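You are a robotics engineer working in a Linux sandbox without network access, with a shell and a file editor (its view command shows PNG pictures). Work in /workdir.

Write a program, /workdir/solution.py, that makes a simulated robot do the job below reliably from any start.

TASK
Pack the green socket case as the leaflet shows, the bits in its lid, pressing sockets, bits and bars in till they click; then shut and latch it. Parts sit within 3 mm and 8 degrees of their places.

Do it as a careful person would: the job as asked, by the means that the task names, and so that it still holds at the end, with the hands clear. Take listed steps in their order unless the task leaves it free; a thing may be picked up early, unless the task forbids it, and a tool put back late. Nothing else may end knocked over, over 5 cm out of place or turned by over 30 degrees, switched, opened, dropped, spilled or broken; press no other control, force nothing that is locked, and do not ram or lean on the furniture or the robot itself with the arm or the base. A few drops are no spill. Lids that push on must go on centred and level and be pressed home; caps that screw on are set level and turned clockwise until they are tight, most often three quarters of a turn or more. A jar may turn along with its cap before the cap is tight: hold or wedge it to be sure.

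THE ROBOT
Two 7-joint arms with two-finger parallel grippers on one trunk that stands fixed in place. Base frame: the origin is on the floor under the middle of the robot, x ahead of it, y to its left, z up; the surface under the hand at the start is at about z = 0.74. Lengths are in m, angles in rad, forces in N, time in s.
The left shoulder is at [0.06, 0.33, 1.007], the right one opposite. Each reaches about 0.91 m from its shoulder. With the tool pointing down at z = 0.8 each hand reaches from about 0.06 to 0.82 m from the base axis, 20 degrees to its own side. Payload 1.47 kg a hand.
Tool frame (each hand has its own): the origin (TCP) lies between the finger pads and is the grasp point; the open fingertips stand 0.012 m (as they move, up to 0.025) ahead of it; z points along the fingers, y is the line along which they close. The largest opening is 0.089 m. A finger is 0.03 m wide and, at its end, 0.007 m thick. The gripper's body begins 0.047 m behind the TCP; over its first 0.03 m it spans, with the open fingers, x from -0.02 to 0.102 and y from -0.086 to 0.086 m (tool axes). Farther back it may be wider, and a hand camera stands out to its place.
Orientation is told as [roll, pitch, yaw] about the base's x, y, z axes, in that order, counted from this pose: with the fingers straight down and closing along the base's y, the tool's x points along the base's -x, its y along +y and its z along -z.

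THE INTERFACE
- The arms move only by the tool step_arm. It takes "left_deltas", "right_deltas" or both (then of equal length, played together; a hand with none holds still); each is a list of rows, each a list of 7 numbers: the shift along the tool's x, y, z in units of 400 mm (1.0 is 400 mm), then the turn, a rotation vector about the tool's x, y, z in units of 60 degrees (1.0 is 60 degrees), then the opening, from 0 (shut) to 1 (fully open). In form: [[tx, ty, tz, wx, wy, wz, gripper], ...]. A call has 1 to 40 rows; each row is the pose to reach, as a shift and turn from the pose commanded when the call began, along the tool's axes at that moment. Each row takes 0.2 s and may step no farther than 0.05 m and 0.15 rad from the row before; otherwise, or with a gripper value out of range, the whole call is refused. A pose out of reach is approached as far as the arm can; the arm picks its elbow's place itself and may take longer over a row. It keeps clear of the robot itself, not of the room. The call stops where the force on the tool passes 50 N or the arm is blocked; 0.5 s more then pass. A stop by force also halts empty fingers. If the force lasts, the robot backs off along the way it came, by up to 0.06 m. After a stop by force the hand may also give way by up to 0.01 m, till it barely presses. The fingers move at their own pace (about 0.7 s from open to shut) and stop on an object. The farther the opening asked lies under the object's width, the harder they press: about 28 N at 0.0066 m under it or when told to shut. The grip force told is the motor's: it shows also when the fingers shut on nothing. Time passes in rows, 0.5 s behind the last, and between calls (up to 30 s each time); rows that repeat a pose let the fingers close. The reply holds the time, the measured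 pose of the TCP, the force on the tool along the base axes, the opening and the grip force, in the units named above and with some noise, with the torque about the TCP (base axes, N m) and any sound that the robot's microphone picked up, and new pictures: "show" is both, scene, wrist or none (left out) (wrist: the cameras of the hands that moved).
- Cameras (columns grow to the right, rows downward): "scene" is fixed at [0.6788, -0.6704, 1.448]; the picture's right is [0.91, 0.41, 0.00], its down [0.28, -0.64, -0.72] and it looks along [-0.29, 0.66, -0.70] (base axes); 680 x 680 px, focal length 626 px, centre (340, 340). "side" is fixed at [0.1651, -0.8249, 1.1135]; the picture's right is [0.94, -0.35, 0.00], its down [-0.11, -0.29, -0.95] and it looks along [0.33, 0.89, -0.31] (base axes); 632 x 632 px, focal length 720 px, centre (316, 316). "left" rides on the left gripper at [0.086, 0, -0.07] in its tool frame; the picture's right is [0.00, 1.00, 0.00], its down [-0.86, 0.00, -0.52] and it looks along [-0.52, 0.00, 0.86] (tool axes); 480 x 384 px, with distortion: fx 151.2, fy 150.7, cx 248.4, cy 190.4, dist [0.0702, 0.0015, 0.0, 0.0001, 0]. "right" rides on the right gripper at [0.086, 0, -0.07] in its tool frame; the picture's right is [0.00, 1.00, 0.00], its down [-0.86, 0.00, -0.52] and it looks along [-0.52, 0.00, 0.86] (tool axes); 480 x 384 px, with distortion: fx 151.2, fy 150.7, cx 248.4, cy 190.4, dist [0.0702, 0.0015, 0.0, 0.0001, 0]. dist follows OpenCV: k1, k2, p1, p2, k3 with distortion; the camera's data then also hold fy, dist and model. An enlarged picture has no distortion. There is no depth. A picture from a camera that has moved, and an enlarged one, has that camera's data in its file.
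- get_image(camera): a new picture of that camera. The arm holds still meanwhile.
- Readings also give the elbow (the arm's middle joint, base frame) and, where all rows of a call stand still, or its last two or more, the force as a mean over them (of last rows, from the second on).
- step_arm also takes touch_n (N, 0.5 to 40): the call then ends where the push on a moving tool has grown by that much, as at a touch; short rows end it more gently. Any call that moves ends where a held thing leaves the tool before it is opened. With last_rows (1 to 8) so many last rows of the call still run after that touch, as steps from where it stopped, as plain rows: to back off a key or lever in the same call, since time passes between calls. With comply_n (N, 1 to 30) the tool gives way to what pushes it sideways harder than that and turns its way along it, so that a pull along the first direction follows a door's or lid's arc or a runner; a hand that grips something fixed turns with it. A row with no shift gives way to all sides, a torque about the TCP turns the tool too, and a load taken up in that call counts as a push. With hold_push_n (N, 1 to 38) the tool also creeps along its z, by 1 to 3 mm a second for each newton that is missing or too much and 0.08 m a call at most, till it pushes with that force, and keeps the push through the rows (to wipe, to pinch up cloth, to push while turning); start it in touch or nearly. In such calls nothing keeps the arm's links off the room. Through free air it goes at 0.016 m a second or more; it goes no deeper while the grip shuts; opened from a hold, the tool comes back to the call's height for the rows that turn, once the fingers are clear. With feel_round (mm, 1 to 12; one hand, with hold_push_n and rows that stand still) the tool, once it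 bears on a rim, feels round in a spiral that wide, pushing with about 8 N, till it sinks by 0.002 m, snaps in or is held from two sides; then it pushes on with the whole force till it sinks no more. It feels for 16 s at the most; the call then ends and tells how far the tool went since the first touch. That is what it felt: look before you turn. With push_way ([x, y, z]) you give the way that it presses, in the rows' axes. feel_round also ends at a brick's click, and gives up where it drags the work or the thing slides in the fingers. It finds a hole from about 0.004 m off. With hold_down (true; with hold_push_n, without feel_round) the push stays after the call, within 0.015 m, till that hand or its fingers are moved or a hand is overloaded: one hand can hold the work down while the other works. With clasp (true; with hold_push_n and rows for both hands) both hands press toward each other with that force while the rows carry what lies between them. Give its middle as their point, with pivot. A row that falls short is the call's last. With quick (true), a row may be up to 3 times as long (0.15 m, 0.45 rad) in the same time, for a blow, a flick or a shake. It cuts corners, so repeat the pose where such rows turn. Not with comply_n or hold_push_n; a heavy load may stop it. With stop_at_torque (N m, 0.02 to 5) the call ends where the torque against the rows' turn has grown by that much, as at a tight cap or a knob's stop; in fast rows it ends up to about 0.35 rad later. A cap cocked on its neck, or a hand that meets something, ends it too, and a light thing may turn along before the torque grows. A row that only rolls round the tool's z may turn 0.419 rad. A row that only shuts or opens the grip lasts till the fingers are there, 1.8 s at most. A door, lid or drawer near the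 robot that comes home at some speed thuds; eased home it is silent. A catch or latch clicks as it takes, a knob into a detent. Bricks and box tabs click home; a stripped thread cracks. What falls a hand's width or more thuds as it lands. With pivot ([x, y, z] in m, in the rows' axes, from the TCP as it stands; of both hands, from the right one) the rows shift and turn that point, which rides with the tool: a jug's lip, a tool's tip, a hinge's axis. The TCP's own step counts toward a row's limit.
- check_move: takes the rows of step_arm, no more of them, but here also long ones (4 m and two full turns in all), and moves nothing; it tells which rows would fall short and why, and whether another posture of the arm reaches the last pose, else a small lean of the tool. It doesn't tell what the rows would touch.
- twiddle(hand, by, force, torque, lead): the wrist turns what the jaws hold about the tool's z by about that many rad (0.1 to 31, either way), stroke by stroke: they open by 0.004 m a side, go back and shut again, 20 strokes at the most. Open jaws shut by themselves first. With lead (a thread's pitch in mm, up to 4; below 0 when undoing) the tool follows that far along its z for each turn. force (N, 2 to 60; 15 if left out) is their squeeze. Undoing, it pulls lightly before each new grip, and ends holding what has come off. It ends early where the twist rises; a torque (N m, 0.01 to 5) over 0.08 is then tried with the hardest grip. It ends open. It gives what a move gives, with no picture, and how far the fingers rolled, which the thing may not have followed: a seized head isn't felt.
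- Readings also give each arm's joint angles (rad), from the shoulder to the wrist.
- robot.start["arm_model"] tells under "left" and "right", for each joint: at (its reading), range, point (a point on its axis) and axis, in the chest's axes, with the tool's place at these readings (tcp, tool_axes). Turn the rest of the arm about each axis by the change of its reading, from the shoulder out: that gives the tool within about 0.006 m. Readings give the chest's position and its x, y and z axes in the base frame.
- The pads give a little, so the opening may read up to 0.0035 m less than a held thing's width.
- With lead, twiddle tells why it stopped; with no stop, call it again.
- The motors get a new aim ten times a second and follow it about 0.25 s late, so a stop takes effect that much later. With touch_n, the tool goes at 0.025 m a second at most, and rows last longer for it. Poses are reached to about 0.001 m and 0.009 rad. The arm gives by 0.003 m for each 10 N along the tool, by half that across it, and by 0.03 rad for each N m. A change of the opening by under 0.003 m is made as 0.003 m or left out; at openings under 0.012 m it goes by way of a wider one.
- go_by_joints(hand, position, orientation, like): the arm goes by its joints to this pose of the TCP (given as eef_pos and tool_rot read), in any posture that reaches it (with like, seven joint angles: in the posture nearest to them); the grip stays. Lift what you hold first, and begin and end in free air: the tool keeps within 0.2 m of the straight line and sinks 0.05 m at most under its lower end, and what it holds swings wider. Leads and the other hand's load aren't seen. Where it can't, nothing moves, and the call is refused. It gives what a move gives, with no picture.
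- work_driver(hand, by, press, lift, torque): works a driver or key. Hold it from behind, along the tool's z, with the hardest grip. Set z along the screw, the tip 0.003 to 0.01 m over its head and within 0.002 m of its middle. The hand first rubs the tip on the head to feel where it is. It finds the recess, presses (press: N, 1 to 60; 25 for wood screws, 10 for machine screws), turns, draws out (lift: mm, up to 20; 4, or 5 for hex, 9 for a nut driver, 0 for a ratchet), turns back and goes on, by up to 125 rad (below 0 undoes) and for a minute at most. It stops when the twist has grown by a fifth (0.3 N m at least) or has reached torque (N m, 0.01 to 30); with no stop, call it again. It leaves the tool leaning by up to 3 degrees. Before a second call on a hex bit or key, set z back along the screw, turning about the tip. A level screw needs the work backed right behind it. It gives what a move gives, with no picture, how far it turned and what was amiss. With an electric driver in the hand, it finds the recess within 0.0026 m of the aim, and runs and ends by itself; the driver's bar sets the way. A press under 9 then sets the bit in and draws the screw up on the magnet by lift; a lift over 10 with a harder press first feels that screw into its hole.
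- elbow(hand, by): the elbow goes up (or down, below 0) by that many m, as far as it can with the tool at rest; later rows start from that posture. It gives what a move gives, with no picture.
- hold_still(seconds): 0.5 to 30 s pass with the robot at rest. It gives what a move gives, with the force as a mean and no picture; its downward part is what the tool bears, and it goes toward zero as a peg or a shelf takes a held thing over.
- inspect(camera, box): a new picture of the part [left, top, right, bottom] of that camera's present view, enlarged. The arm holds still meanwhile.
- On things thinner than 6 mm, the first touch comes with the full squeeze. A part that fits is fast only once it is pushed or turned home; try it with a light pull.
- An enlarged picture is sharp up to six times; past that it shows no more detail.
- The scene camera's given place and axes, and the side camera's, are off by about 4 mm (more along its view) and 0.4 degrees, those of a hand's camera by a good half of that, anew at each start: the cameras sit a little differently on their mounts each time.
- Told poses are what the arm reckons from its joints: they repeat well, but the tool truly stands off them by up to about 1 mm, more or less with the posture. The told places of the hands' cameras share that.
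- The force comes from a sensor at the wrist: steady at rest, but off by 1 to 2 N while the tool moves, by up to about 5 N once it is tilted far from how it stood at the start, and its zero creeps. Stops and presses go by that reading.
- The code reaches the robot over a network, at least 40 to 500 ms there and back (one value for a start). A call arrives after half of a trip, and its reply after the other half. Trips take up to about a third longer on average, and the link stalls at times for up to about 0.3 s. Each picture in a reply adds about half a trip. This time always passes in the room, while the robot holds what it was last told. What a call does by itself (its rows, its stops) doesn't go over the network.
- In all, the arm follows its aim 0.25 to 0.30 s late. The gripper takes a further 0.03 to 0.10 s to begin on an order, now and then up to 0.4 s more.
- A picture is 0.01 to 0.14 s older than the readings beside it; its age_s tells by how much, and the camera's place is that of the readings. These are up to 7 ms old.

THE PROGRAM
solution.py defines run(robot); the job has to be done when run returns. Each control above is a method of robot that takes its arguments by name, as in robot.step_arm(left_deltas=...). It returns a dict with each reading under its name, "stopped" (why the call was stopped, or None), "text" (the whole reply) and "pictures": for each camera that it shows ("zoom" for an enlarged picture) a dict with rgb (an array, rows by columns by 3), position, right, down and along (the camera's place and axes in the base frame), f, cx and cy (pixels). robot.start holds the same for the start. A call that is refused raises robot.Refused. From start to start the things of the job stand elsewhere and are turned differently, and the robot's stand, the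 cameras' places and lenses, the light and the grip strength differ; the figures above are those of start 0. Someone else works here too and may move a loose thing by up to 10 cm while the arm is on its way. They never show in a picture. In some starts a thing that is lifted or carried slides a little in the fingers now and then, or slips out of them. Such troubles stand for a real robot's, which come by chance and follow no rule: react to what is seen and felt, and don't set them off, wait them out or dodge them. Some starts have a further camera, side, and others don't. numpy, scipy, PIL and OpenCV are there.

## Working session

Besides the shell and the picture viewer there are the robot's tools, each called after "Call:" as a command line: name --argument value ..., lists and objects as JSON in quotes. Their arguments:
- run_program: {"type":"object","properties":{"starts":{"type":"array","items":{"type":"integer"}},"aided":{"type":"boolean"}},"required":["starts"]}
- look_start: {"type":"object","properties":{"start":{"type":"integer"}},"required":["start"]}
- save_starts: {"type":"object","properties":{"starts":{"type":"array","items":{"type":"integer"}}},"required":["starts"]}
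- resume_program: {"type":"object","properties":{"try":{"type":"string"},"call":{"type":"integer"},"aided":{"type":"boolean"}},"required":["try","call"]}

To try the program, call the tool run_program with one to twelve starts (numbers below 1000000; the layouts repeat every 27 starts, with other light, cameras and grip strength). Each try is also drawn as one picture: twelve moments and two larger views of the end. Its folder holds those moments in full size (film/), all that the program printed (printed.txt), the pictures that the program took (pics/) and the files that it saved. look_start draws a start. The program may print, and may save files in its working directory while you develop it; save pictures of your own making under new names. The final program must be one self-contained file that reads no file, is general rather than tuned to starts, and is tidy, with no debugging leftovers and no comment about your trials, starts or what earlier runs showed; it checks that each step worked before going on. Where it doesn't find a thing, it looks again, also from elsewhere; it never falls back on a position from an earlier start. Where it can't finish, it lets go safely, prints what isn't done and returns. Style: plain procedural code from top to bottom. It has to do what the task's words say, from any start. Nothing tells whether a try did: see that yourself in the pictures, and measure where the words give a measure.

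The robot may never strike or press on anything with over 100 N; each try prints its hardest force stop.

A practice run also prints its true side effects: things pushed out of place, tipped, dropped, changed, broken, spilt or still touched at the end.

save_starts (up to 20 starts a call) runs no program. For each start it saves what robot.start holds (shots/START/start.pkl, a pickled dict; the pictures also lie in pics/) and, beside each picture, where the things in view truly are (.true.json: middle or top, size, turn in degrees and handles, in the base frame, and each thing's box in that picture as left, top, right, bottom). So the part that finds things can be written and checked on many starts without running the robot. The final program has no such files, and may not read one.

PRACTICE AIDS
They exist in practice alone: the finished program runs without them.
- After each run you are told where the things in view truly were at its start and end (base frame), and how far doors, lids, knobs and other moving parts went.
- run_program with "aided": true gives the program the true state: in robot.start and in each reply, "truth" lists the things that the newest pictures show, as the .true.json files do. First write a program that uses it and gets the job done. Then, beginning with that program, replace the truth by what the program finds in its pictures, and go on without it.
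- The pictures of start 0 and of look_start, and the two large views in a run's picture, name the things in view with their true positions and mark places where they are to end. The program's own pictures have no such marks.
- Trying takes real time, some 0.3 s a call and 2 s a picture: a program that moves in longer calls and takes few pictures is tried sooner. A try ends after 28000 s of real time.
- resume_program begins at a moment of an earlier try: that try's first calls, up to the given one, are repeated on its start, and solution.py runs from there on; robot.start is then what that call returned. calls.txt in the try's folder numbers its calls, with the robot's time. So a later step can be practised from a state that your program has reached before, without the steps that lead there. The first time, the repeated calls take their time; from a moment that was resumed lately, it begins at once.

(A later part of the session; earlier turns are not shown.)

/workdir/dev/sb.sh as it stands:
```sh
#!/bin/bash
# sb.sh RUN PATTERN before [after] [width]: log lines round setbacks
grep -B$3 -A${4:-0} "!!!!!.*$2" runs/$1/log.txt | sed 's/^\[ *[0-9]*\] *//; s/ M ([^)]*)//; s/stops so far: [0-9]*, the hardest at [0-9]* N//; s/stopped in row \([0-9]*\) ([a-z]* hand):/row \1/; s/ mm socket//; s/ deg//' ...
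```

View /workdir/runs/032_start234/film.png

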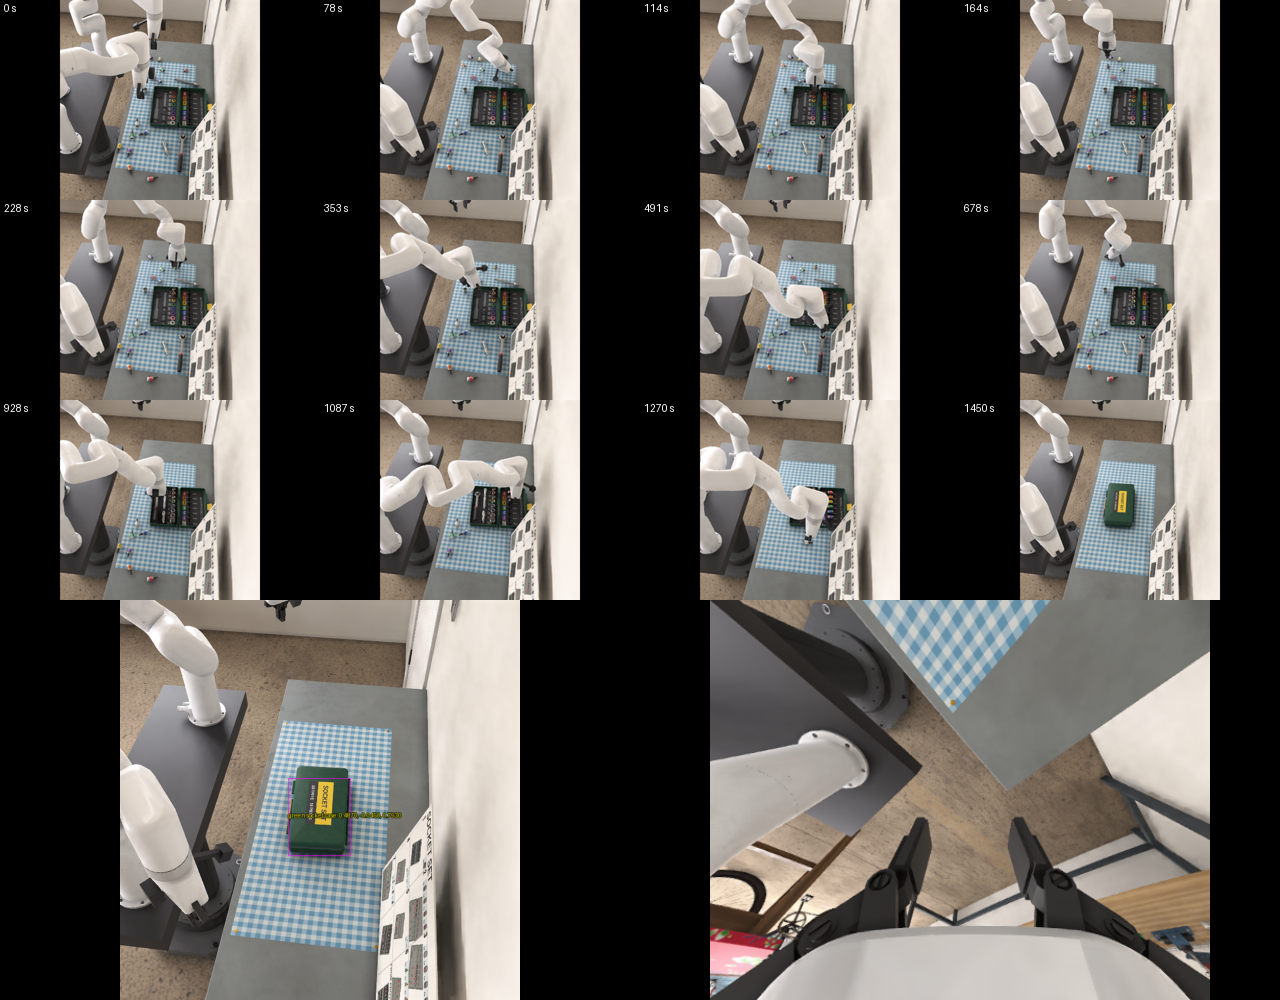

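```bash
cd /workdir && dev/sb.sh 032_start237 "held thing left" 9 32 140 | head -44; echo; dev/sb.sh 032_start237 "flap is not" 12 3 140;  echo; dev/sb.sh 032_start238 "flap is not" 12 3 140
```

```text
held red bit (-0.1 0.1 0.2) 0.7 0.62
#617 t829 l n1 (553.5 188.6 793.1) (-172 -0 0) err (-0.5 -0.4 0.3) F (0.0 0.4 -0.8) w 17.2/0.0 g28  
#618 t831 l n6 (553.8 188.6 776.4) (-172 -0 0) err (-0.2 -0.4 0.6) F (-0.4 0.1 1.4) w 17.2/0.0 g28 {'touch_n': 3} 
contact red bit (-0.2 -0.3 -1.4)
#619 t832 l n3 (552.1 188.6 776.4) (-172 -0 1) err (0.6 -0.0 0.6) F (1.9 1.0 1.1) w 17.2/0.0 g27  
#620 t833 l n1 (552.1 188.6 776.4) (-172 -0 0) err (0.0 0.0 0.0) F (1.4 0.5 -0.1) w 17.2/0.0 g28  
#621 t835 l n1 (551.7 188.1 775.7) (-172 -0 0) err (-0.4 -0.5 -0.7) F (0.0 0.3 -0.5) w 24.8/23.2 g16  
#622 t836 l n2 (551.3 188.7 799.7) (-172 -0 1) err (-0.8 0.1 -4.2) F (-0.1 1.3 -8.5) w 24.4/23.2 g16  
#623 t837 l n2 (535.2 185.8 803.5) (-172 -0 0) err (-0.8 -0.6 -0.4) F (-0.2 0.3 -1.0) w 18.5/23.2 g0  row 2 the held thing left the tool; th
!!!!! the left hand was stopped: row 2 the held thing left the tool; the commanded pose is now the measured one
#624 t838 l n3 (535.0 185.5 835.2) (-172 -0 0) err (-0.2 -0.3 0.2) F (0.0 0.3 -0.6) w 23.7/23.2 g0  
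#625 t839 r n1 (300.0 -499.8 1030.1) (-132 0 -0) err (0.0 0.2 0.1) F (0.0 0.1 -0.2) w 0.0/0.0 g23  
--- move red bit left (0 0) cost 2.9 seat
#626 t840 l n1 (553.2 189.0 834.2) (-172 -0 -0) err (-0.1 0.3 -0.8) F (0.3 -0.1 -0.9) w 23.7/22.3 g0  
#627 t842 l n3 (485.8 139.7 849.9) (-173 -0 10) err (0.3 0.7 -0.1) F (-0.1 0.2 -0.5) w 23.7/22.3 g0  
#629 t843 l n3 (475.6 218.8 849.4) (-173 -0 10) err (0.5 0.5 -0.6) F (-0.1 0.0 -0.7) w 23.7/22.3 g0  
case (-7.4 0.7 -0.3) 1.3 0.71
sight red bit (13.5 21.5 -2.1) 1.6 0.70 close
#632 t847 l n3 (554.2 189.1 834.2) (-173 -0 -0) err (0.9 0.4 -0.8) F (-0.1 0.2 -0.5) w 23.7/22.3 g0  
--- move red bit left (-0 1) cost 2.9 seat
#633 t848 l n1 (567.6 209.8 835.4) (-171 0 1) err (1.0 -0.4 0.4) F (0.3 -0.6 -0.7) w 29.6/29.3 g0  
#634 t849 l n3 (500.1 159.7 849.6) (-171 -0 10) err (-0.1 0.7 -0.4) F (0.0 0.2 -0.7) w 29.6/29.3 g0  
#636 t851 l n3 (488.4 238.7 849.9) (-171 -0 10) err (0.4 0.7 -0.1) F (-0.3 0.2 -0.7) w 29.6/29.3 g0  
case (-0.3 0.2 0.0) 0.2 0.73
sight red bit (0.4 -0.6 1.5) 1.5 0.66 close
#639 t855 l n3 (567.0 210.3 835.2) (-171 0 1) err (0.4 0.1 0.2) F (0.0 0.2 -0.2) w 29.6/29.3 g0  
#640 t856 l n2 (568.1 209.9 807.2) (-171 -0 -1) err (0.6 0.1 0.1) F (0.0 0.5 -0.4) w 29.6/29.3 g0  
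#641 t859 l n11 (568.7 210.2 776.8) (-171 -0 -1) err (1.2 0.4 -0.3) F (-0.1 -0.1 -0.4) w 29.6/29.3 g0 {'touch_n': 5} 
#642 t864 l n1 (568.6 214.0 777.4) (-171 -0 -1) err (1.1 4.2 0.3) F (-1.8 4.7 1.5) w 21.2/0.0 g28  
#643 t866 l n3 (568.6 214.0 777.4) (-171 -0 -1) err (1.1 4.2 -5.7) F (0.7 0.2 -1.4) w 21.2/0.0 g28 {'touch_n': 5} row 3 TOUCH
pull 0.9999999999999999
#644 t867 l n4 (565.8 210.8 831.2) (-171 0 -0) err (-2.8 -3.2 -3.8) F (-2.8 -2.1 -7.9) w 21.2/0.0 g28  
#645 t868 l n2 (546.6 191.7 834.6) (-171 0 1) err (0.7 2.1 -0.4) F (1.1 3.7 -4.8) w 21.2/0.0 g28  
case (5.9 2.5 -0.5) -0.0 0.10
case (5.5 -0.9 -0.3) 0.4 0.19
case score 0.21
!!!!! the case is not where it was
#652 t874 l n1 (546.8 191.2 834.6) (-171 -0 1) err (0.9 1.6 -0.4) F (1.5 3.1 -5.1) w 21.2/0.0 g28  
#653 t876 l n4 (532.8 246.9 837.6) (-169 1 0) err (9.6 -41.6 2.6) F (-0.2 -0.6 -2.3) w 22.4/0.0 g28  row 3 the held thing left the tool; the
#654 t877 l n1 (533.0 246.9 837.2) (-169 1 0) err (0.2 0.0 -0.4) F (1.1 -0.7 -2.1) w 22.4/0.0 g28  
#655 t878 l n3 (584.5 301.2 832.2) (-170 1 -1) err (-2.7 -3.6 -2.8) F (-3.6 -3.1 -1.7) w 21.2/0.0 g28  
held red bit (-0.7 1.0 -6.9) 29.3 0.59

--- lid left (90, 0, 0)
#1241 t1579 l n0 (671.1 188.2 864.9) (100 -0 -0) err (0.6 -0.4 -0.1) F (1.0 -0.4 -0.5) w 80.0/80.0 g0  
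#1242 t1580 l n2 (671.0 188.8 835.0) (100 0 -0) err (0.5 0.2 0.0) F (1.2 0.0 -0.5) w 48.0/48.0 g0  
case (-1.8 2.2 0.0) 0.6 0.65
#1244 t1582 l n1 (669.0 191.3 835.5) (100 0 -0) err (0.4 -0.2 0.5) F (1.4 -0.2 -0.5) w 48.0/48.0 g0  
case (-0.1 -0.1 -0.0) -0.1 0.65
#1246 t1584 l n2 (669.3 191.1 807.3) (100 0 -0) err (0.8 -0.2 0.7) F (1.2 -0.1 -0.6) w 48.0/48.0 g0  
#1247 t1585 l n1 (668.4 191.0 806.7) (100 0 -0) err (-0.1 -0.3 0.1) F (1.4 -0.5 -0.1) w 48.0/48.0 g0  
#1248 t1588 l n11 (668.5 191.4 776.3) (100 0 -0) err (0.0 0.1 -0.3) F (1.1 -0.4 -0.4) w 48.0/48.0 g0 {'touch_n': 5} 
#1249 t1592 l n20 (652.7 188.5 802.8) (100 -1 0) err (4.2 0.8 5.3) F (5.7 0.5 4.8) w 49.1/48.0 g3  
#1250 t1593 l n2 (665.1 190.7 801.0) (100 0 -0) err (0.1 0.1 -0.8) F (1.2 -0.6 -1.0) w 48.0/48.0 g0  
#1251 t1595 l n1 (669.3 191.6 809.5) (100 -1 0) err (4.3 1.0 7.7) F (4.1 0.9 7.6) w 0.0/0.0 g22  
!!!!! the latch flap is not between the fingers
#1252 t1595 l n1 (669.2 191.6 809.9) (100 0 0) err (-0.1 0.0 0.4) F (1.3 -0.2 0.1) w 0.0/0.0 g22  
#1253 t1596 l n1 (669.1 191.5 809.5) (100 0 0) err (-0.2 -0.1 0.0) F (1.1 -0.3 -0.7) w 22.0/22.0 g0  
#1254 t1599 l n8 (669.2 191.7 844.7) (100 0 0) err (-0.1 0.1 0.2) F (1.1 -0.3 -0.5) w 22.0/22.0 g0  

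seated ratchet (-0.8 0.2 -0.1) 0.2 0.75
--- lid right (-90, 0, 0)
#1209 t1505 r n0 (689.0 -86.7 864.9) (-90 0 0) err (-0.1 0.4 -0.1) F (0.3 -0.2 -0.2) w 80.0/80.0 g0  
#1210 t1506 r n2 (689.0 -86.8 834.5) (-90 -0 0) err (-0.1 0.3 -0.5) F (0.3 0.0 -0.2) w 48.1/48.0 g0  
case (-0.8 0.1 -0.3) 0.1 0.65
#1212 t1507 r n1 (689.0 -86.9 834.7) (-90 0 0) err (0.7 -0.0 -0.3) F (0.4 0.0 -0.2) w 48.1/48.0 g0  
case (-0.2 0.1 -0.2) 0.3 0.66
#1214 t1509 r n2 (687.9 -86.5 806.8) (-90 0 0) err (-0.2 -0.1 0.3) F (0.0 0.2 -0.4) w 48.1/48.0 g0  
#1215 t1512 r n11 (687.7 -86.5 776.5) (-90 0 0) err (-0.4 -0.1 0.0) F (0.2 0.0 -0.4) w 48.1/48.0 g0 {'touch_n': 5} 
#1216 t1517 r n20 (672.6 -87.0 802.7) (-90 1 0) err (4.8 -0.6 5.3) F (5.1 -0.1 4.9) w 49.2/48.0 g4  
#1217 t1518 r n2 (684.3 -86.3 801.6) (-90 -0 0) err (-0.3 0.1 -0.0) F (0.2 -0.1 -0.3) w 48.1/48.0 g0  
#1218 t1519 r n1 (688.0 -86.4 809.8) (-90 1 0) err (3.4 0.0 8.2) F (2.9 -0.5 7.1) w 0.0/0.0 g22  
!!!!! the latch flap is not between the fingers
#1219 t1520 r n1 (687.9 -86.4 810.2) (-90 -0 0) err (-0.1 0.0 0.4) F (0.0 0.0 0.3) w 0.0/0.0 g22  
#1220 t1521 r n1 (687.9 -86.4 810.0) (-90 -0 0) err (-0.1 0.0 0.2) F (0.0 0.0 -0.3) w 22.1/22.0 g0  
#1221 t1523 r n8 (687.9 -86.7 845.0) (-90 -0 0) err (-0.1 -0.3 0.2) F (0.3 0.1 -0.3) w 22.1/22.0 g0  
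```

```bash
cd /workdir && ls && ls src dev exp && wc -l src/*.py && ls runs | tail -15 && diff -r src src_032 && echo same
```

```text
build.py
dev
exp
log.txt
pics
runs
shots
solution.py
src
src_030
src_032
start0
tmp
dev:
allsurv.py
base0.py
brk.py
calls.sh
check.py
devlog.py
drops.py
ed.py
key.sh
lg.sh
masks.py
pick.py
resurvey.py
rival.py
sb.sh
seats.py
show.py
socks.py
sv.py
tr.py
util.py
vis.py
ws.py

exp:
common.py
drop1.py
ins1.py
ins2.py
ins3.py
latch1.py
latch2.py
lid1.py
lid2.py
photo.py
rat1.py
res.py
short.py
survey0.py
tip1.py
tip2.py

src:
10_geometry.py
20_arm.py
30_pictures.py
35_fit.py
40_things.py
45_finding.py
50_clear.py
55_looking.py
60_planning.py
70_handling.py
75_seating.py
80_closing.py
90_main.py
    92 src/10_geometry.py
   126 src/20_arm.py
   136 src/30_pictures.py
   120 src/35_fit.py
   201 src/40_things.py
   284 src/45_finding.py
   225 src/50_clear.py
   233 src/55_looking.py
   179 src/60_planning.py
   186 src/70_handling.py
   190 src/75_seating.py
   215 src/80_closing.py
   108 src/90_main.py
  2295 total
030_start224
030_start225
031_start226
031_start227
031_start228
032_start229
032_start230
032_start231
032_start232
032_start233
032_start234
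032_start235
032_start236
032_start237
032_start238
same
```

```bash
cd /workdir && cat src/10_geometry.py src/20_arm.py src/50_clear.py
```

```text
"""Pack the socket case, then shut and latch it."""
import itertools
import time  #dev

import cv2
import numpy as np
from scipy import ndimage, optimize
from scipy.spatial.transform import Rotation

MM = 0.001
DEG = np.pi / 180
HANDS = ("left", "right")


class Setback(Exception):
    """A step did not work out; the caller looks again and starts it anew."""


# ---------------------------------------------------------------- geometry

UP = np.array([0.0, 0.0, 1.0])
DOWN = np.diag([-1.0, 1.0, -1.0, 1.0])


def shift(x=0.0, y=0.0, z=0.0):
    pose = np.eye(4)
    pose[:3, 3] = x, y, z
    return pose


def turn(x=0.0, y=0.0, z=0.0):
    pose = np.eye(4)
    pose[:3, :3] = cv2.Rodrigues(np.array([x, y, z], float))[0]
    return pose


def inverse(pose):
    return np.linalg.inv(pose)


def moved_to(pose, position):
    return shift(*(position - pose[:3, 3])) @ pose


def apply(pose, points):
    return np.asarray(points, float) @ pose[:3, :3].T + pose[:3, 3]


def rotation_vector(pose):
    return Rotation.from_matrix(pose[..., :3, :3]).as_rotvec()


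def norm(vectors):
    return np.linalg.norm(vectors, axis=-1)


def unit(vectors):
    return vectors / np.maximum(norm(vectors), 1e-12)[..., None]


def wrap(angle):
    return (angle + np.pi) % (2 * np.pi) - np.pi


def heading(vector):
    return np.arctan2(vector[1], vector[0])


def gap(a, b):
    """Distance and angle between two poses."""
    cosine = (np.sum(a[:3, :3] * b[:3, :3]) - 1) / 2
    return norm(a[:3, 3] - b[:3, 3]), np.arccos(np.clip(cosine, -1, 1))


def tool_pose(position, yaw, lean=(0.0, 0.0)):
    return shift(*position) @ turn(z=yaw) @ turn(lean[0], lean[1]) @ DOWN


def yaw_and_lean(pose):
    upright = pose @ DOWN
    yaw = np.arctan2(upright[1, 0] - upright[0, 1], upright[0, 0] + upright[1, 1])
    return yaw, rotation_vector(turn(z=-yaw) @ upright)[:2]


def line(start, end, pace=0.04, winding=0):
    """Tool poses from start to end, a row apart; winding adds whole turns about the vertical."""
    (yaw0, lean0), (yaw1, lean1) = yaw_and_lean(start), yaw_and_lean(end)
    sweep = wrap(yaw1 - yaw0) + 2 * np.pi * winding
    way = end[:3, 3] - start[:3, 3]
    rows = int(np.ceil(max(norm(way) / pace, np.hypot(sweep, 1.3 * norm(lean1 - lean0)) / 0.135, 1)))
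    return [tool_pose(start[:3, 3] + t * way, yaw0 + t * sweep, lean0 + t * (lean1 - lean0))
            for t in np.arange(1, rows + 1) / rows]


# ---------------------------------------------------------------- the arms

FULL_OPENING = 0.089


def tip_reach(opening):
    """How far the fingertips stand ahead of the TCP; they swing on links 55 mm long."""
    return np.sqrt(0.055 ** 2 - (opening / 2 - 0.009) ** 2) - 0.030


def listen(job, reply):
    sounds = " ".join(row for row in reply["text"].split("\n") if row.startswith("heard"))
    job["clicked"] |= "snap" in sounds or "click" in sounds


def note_readings(job, reply):
    for hand in HANDS:
        arm = job[hand]
        pose = shift(*reply[hand + "_eef_pos"])
        pose[:3, :3] = Rotation.from_euler("xyz", reply[hand + "_tool_rot"]).as_matrix()
        arm["pose"] = pose @ DOWN
        arm["joints"] = np.array(reply[hand + "_joint angles"], float)
        arm["force"] = np.array(reply[hand + "_ft_force"], float)
        arm["width"] = float(reply[hand + "_gripper_width"])


def forward(arm, joints):
    """Tool poses, joint places and joint axes for a batch of joint angles."""
    model = arm["model"]
    rotation = np.tile(arm["chest"][:3, :3], (len(joints), 1, 1))
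    offset = np.tile(arm["chest"][:3, 3], (len(joints), 1))
    places, axes = [], []
    for point, axis, angle in zip(model["point"], unit(model["axis"]), (joints - model["at"]).T):
        places.append(rotation @ point + offset)
        axes.append(rotation @ axis)
        rotation = rotation @ Rotation.from_rotvec(angle[:, None] * axis).as_matrix()
        offset = places[-1] - rotation @ point
    poses = np.tile(np.eye(4), (len(joints), 1, 1))
    poses[:, :3, :3] = rotation @ model["tool_axes"].T
    poses[:, :3, 3] = rotation @ model["tcp"] + offset
    return poses, np.stack(places, 1), np.stack(axes, 1)


def solve_joints(arm, joints, goals, rounds):
    """Least-motion inverse kinematics: the joints, what is left of the error, and the joint places."""
    for _ in range(rounds + 1):
        poses, places, axes = forward(arm, joints)
        error = np.hstack([goals[:, :3, 3] - poses[:, :3, 3],
                           0.3 * rotation_vector(goals[:, :3, :3] @ poses[:, :3, :3].transpose(0, 2, 1))])
        if norm(error).max() < 0.5 * MM:
            break
        columns = np.concatenate([np.cross(axes, poses[:, None, :3, 3] - places), 0.3 * axes], 2)
        square = columns.transpose(0, 2, 1) @ columns + 1e-4 * np.eye(6)
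        step = (columns @ np.linalg.solve(square, error[..., None]))[..., 0]
        joints = joints + step / np.maximum(np.abs(step).max(1, keepdims=True) / 0.4, 1)
    return joints, norm(error), places


def easy_postures(arm, goals):
    """The elbow-up joints for each goal, reached from a posture that faces it."""
    model = arm["model"]
    outward = goals[:, :3, 3] - 0.25 * goals[:, :3, 2] - apply(arm["chest"], model["point"][0])
    bearing = heading(outward.T)
    upright = goals @ DOWN
    yaw = np.arctan2(upright[:, 1, 0] - upright[:, 0, 1], upright[:, 0, 0] + upright[:, 1, 1])
    sense = np.sign(model["axis"][0][2])
    seeds = np.tile([0.0, 0.2, 0.0, 1.9, 0.0, 1.04, 0.0], (len(goals), 1))
    seeds[:, 0] = sense * bearing
    seeds[:, 6] = sense * wrap(bearing - yaw + np.pi)
    joints, error, places = solve_joints(arm, seeds, goals, 14)
    joints[:, 6] = wrap(joints[:, 6])
    return joints, error, places


def slack(arm, joints, error):
    """How far postures are from the joints' ends and from a stretched elbow, in rad; below 0 if out of reach."""
    low, high = arm["model"]["range"].T
    room = np.minimum(joints - low, high - joints)
    room[:, 3] = np.minimum(joints[:, 3] - 0.45, 2 * (high[3] - joints[:, 3]) + 0.05)
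    return np.where(error < 2 * MM, room.min(1), -1.0)


def arm_line(arm, tools):
    """Points along the arm, from the shoulder to the fingers, with the tool at each of these poses."""
    places = np.concatenate([easy_postures(arm, tools)[2], tools[:, None, :3, 3]], axis=1)
    return np.linspace(places[:, :-1], places[:, 1:], 8).reshape(-1, 3)


def row_to(arm, pose):
    change = inverse(arm["aim"]) @ pose
    return [*map(float, change[:3, 3] / 0.4), *map(float, rotation_vector(change) / (60 * DEG)),
            arm["opening"] / FULL_OPENING]


def play(job, hand, poses, opening=None, **options):
    """Send the tool through the poses, a row each. Returns why it stopped, or None."""
    arm = job[hand]
    if opening is not None:
        arm["opening"] = float(np.clip(opening, 0, FULL_OPENING))
    for first in range(0, len(poses), 40):
        rows = [row_to(arm, pose) for pose in poses[first:first + 40]]
        reply = job["robot"].step_arm(**{hand + "_deltas": rows}, **options)
        note_readings(job, reply)
        listen(job, reply)
        arm["aim"] = poses[first + len(rows) - 1]
        distance, angle = gap(arm["aim"], arm["pose"])
        log_move(job, hand, reply, len(rows), options)  #dev
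        fell_short = distance - 1.2 * MM * norm(arm["force"]) > 6 * MM or angle > 0.1
        if reply["stopped"] or fell_short:
            arm["aim"] = arm["pose"] if angle > 0.02 else moved_to(arm["aim"], arm["pose"][:3, 3])
        if arm["part"] and arm["width"] < 0.003:
            arm["part"]["last at"], arm["part"] = arm["pose"][:3, 3], None
            raise Setback("it has slipped out of the fingers")
        if reply["stopped"] or fell_short:
            return reply["stopped"] or "the arm fell short"
    return None


def give(arm, direction):
    """Where to aim, per metre of over-travel, so that the springy arm pushes purely along the direction."""
    poses, places, axes = forward(arm, arm["joints"][None])
    columns = np.cross(axes[0], apply(poses[0], [0, 0, 0.025]) - places[0])
    way = columns.T @ columns @ direction
    return 0.3 * direction + 0.7 * way / (way @ direction)


# ---------------------------------------------------------------- keeping clear

TRAVEL_HEIGHT = TABLE + 0.095


def gripper_balls(opening):
    """The gripper as balls: x, y, z and radius in the tool's frame."""
    tip, half = tip_reach(opening) / MM, opening / MM / 2
    outline = [(x, tip) for x in range(-12, 13, 6)] + [(x, tip - back) for x in (-16, 16) for back in (3, 11, 20, 30)]
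    balls = [(x, half + y, z, 0) for x, z in outline for y in (0, 6.2)]
    balls += [(x, half + 13, tip - back, 0) for x in (-8, 0, 8) for back in (9, 19, 30)]
    balls += [(0, half + 18, tip - 48, 15), (0, 36 + 0.72 * half, -45, 20), (4, 25, -75, 32), (88, 10, -80, 15),
              (100, 10, -84, 15)]
    balls += [(x, -y, z, radius) for x, y, z, radius in balls]
    balls += [(0, 0, -125, 50), (-40, 0, -100, 22), (55, 0, -105, 18), (0, 0, -185, 50), (0, 0, -250, 65)]
    return np.array(balls) * MM


def part_balls(part, hold):
    radius = part["width"] / 2
    end = part["length"] / 2 - 0.7 * radius
    axis = np.linspace((-end, 0, 0), (end, 0, 0), int(end / 0.006) + 2)
    return np.hstack([apply(hold, axis), np.full((len(axis), 1), radius)])


def block(pose, low, high, is_round=False):
    """A box, or a cylinder along x, between two corners in mm."""
    low, high = np.multiply(low, MM), np.multiply(high, MM)
    return inverse(pose @ shift(*(low + high) / 2)), (high - low) / 2, is_round


def room_blocks(job):
    room = job["room"]
    blocks = [block(shift(room["wall"], 0, TABLE), (0, -2000, 0), (300, 2000, 2000))]
    if room["leaflet"]:
        foot = shift(*room["leaflet"], TABLE)
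        blocks.append(block(foot @ turn(y=15 * DEG), (-3, -600, -50), (200, 8, 380)))
    for hand in HANDS:
        shoulder = apply(job[hand]["chest"], job[hand]["model"]["point"][0])
        blocks.append(block(shift(*shoulder[:2], TABLE), (-70, -70, 0), (70, 70, 200)))
    return blocks


def case_blocks(case):
    """The latch flap, the walls and floors, the pegs, and the clips for bars, ratchet and bits."""
    boxes = [((232, -23, 0), (263, 23, 36)), ((232, -95, 0), (239, 95, 27)), ((-79, -23, 0), (-75, 23, 16)),
             ((-75, -136, 0), (-69, 136, 27)), ((69, -136, 0), (87, 136, 29)), ((225, -136, 0), (232, 136, 27)),
             ((-75, 130, 0), (232, 136, 27)), ((-75, -136, 0), (232, -130, 27)), ((-75, -136, 0), (232, 136, 4)),
             ((-66, 61, 0), (-28, 99, 14)), ((-61, -97.5, 0), (-33, -87.5, 19))]
    boxes += [((42.5, y - 4.5, 0), (51.5, y + 4.5, 14)) for y in PEGS]
    boxes += [((-14, y - 5, 0), (8, y + 5, 19)) for y in (112.5, -9, -55, -100.5)]
    boxes += [((127, y - 12, 0), (139, y + 12, 20)) for y in BIT_CLIPS]
    return [block(case, low, high) for low, high in boxes]


def part_blocks(parts):
    halves = [np.array([part["length"], part["width"], part["width"]]) / MM / 2 for part in parts]
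    return [block(part["pose"], -half, half, True) for part, half in zip(parts, halves) if part["pose"] is not None]


def obstacles(job, without=None):
    others = [part for part in job["parts"] if part is not without]
    return room_blocks(job) + case_blocks(job["case"]) + part_blocks(others)


def distance_to(blocks, points):
    nearest = np.full(points.shape[:-1], 1.0)
    for to_block, half, is_round in blocks:
        local = np.abs(apply(to_block, points))
        if is_round:
            local[..., 1], local[..., 2] = np.hypot(local[..., 1], local[..., 2]), 0
        outside = local - half
        nearest = np.minimum(nearest, norm(np.maximum(outside, 0)) + np.minimum(outside.max(-1), 0))
    return nearest


def clearance(blocks, poses, balls):
    """For each tool pose, the least room round the balls. The table's height is well known, so its room counts more."""
    points = balls[:, :3] @ poses[:, :3, :3].transpose(0, 2, 1) + poses[:, None, :3, 3]
    over_table = 4 * (points[..., 2] - balls[:, 3] - TABLE)
    return np.minimum(distance_to(blocks, points) - balls[:, 3], over_table).min(1)


def raised(poses, height=TRAVEL_HEIGHT):
    poses = np.array(poses)
    poses[..., 2, 3] = np.maximum(poses[..., 2, 3], height)
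    return poses


def reach(job, hand, poses):
    """The joints' slack at the poses and at travel height over them."""
    joints, error, _ = easy_postures(job[hand], np.concatenate([poses, raised(poses)]))
    return slack(job[hand], joints, error).reshape(2, -1).min(0)


def strain(room, joint_slack, least_room):
    """The cost of poses with that much room and slack."""
    cost = 0.25 * np.maximum(6 - room / MM, 0) ** 1.5 + 25 * np.maximum(0.45 - joint_slack, 0) ** 2
    return np.where((room > least_room) & (joint_slack > 0.05), cost, np.inf)


def first_easy(job, hand, options):
    """Of several groups of tool poses in free air, the first with room and reach to spare, or else the easiest."""
    blocks, balls = room_blocks(job), gripper_balls(job[hand]["opening"])
    return max(np.array(options),
               key=lambda tools: min(10 * clearance(blocks, tools, balls).min(), reach(job, hand, tools).min(), 0.2))


def route(job, hand, goal, balls):
    """Rows from where the hand is to the goal, at travel height and clear of the wall and the leaflet."""
    arm = job[hand]
    start, end = raised(arm["aim"]), raised(goal)
    drawn_in = [shift(min(job["room"]["wall"] - 0.33 - pose[0, 3], 0)) @ pose for pose in (start, end)]
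    roomy = [moved_to(pose, (0.42, 0.22 * side_of(hand), pose[2, 3] + 0.03)) for pose in (start, end)]
    options = []
    for (a, b), winding in itertools.product([(start, end), drawn_in, roomy], (0, 1, -1)):
        stages = [(arm["aim"], start, 0), (start, a, 0), (a, b, winding), (b, end, 0)]
        rows = [row for one, other, turns in stages if max(gap(one, other)) > 1e-4
                for row in line(one, other, 0.03, turns)] or [end]
        joints, error, _ = easy_postures(arm, np.array(rows))
        wrist = np.abs(np.diff([arm["joints"][6], *joints[:, 6]])).max()
        merit = min(slack(arm, joints, error).min(), 10 * clearance(room_blocks(job), np.array(rows), balls).min())
        options.append((merit - (wrist > 3), rows))
        if options[-1][0] > 0.05:
            break
    return max(options, key=lambda option: option[0])[1]


def swing(job, hand, goal):
    """Take the empty hand over the goal by its joints, into an easy posture, if the way is free."""
    arm = job[hand]
    height = TRAVEL_HEIGHT + 0.03
    goal = raised(goal, height)
    joints = easy_postures(arm, goal[None])[0][0]
    if gap(arm["aim"], goal)[0] < 0.15 and np.abs(joints - arm["joints"])[:6].max() < 0.5:
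        return
    if arm["aim"][2, 3] < height:
        play(job, hand, line(arm["aim"], raised(arm["aim"], height)))
    way = forward(arm, np.linspace(arm["joints"], joints, 16))[0]
    if "room" in job and clearance(room_blocks(job), way, gripper_balls(arm["opening"])).min() < 0.015:
        return
    angles = Rotation.from_matrix((goal @ DOWN)[:3, :3]).as_euler("xyz")
    try:
        reply = job["robot"].go_by_joints(hand=hand, position=goal[:3, 3].tolist(), orientation=angles.tolist(),
                                          like=joints.tolist())
    except job["robot"].Refused as refusal:
        log("refused", refusal)  #dev
        return
    note_readings(job, reply)
    listen(job, reply)
    arm["aim"] = arm["pose"] if reply["stopped"] else goal
    log_move(job, hand, reply, 0, {})  #dev


def follow(job, hand, poses, opening=None):
    stopped = play(job, hand, poses, opening)
    if stopped:
        raise Setback(f"the {hand} hand was stopped: {stopped}")


def glide(job, hand, goal, opening=None, pace=0.03):
    """A straight move through free air."""
    follow(job, hand, line(job[hand]["aim"], goal, pace), opening)


def travel(job, hand, goal, opening=None):
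    """Bring the hand, and what it holds, to travel height over the goal."""
    arm = job[hand]
    balls = gripper_balls(arm["opening"])
    if arm["part"]:
        balls = np.vstack([balls, part_balls(arm["part"], arm["hold"])])
    else:
        swing(job, hand, goal)
    arm["parked"] = False
    follow(job, hand, route(job, hand, goal, balls), opening)


def settle(job, hand, goal):
    """Go to the goal and take out what the arm stands off it."""
    arm = job[hand]
    glide(job, hand, goal, pace=0.015)
    for _ in range(3):
        if norm((goal - arm["pose"])[:2, 3]) < 0.7 * MM:
            break
        arm["aim"] = moved_to(goal, (0.6 * goal + 0.4 * arm["pose"])[:3, 3])
        glide(job, hand, goal)


def feel(job, hand, goal, force):
    """Go slowly toward the goal; tells whether something was touched."""
    return bool(play(job, hand, line(job[hand]["aim"], goal, 0.003), touch_n=force))


def side_of(hand):
    return 1 if hand == "left" else -1


def other(hand):
    return HANDS[1 - HANDS.index(hand)]


def hand_by(job, pose):
    """The hand on the side where the pose lies, with the other one out of the way."""
    hand = "left" if pose[1, 3] > 0 else "right"
    park(job, other(hand))
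    return hand


def park(job, hand):
    if not job[hand]["parked"]:
        goal = tool_pose((0.3, 0.5 * side_of(hand), TABLE + 0.29), 2.3 * side_of(hand))
        fly(job, hand, goal)
        job[hand]["parked"] = True


def fly(job, hand, goal, opening=None):
    """Bring the empty hand to a pose high over the table."""
    if "room" in job:
        travel(job, hand, goal, opening)
    else:
        swing(job, hand, goal)
        glide(job, hand, goal, opening)
    job[hand]["parked"] = False
```

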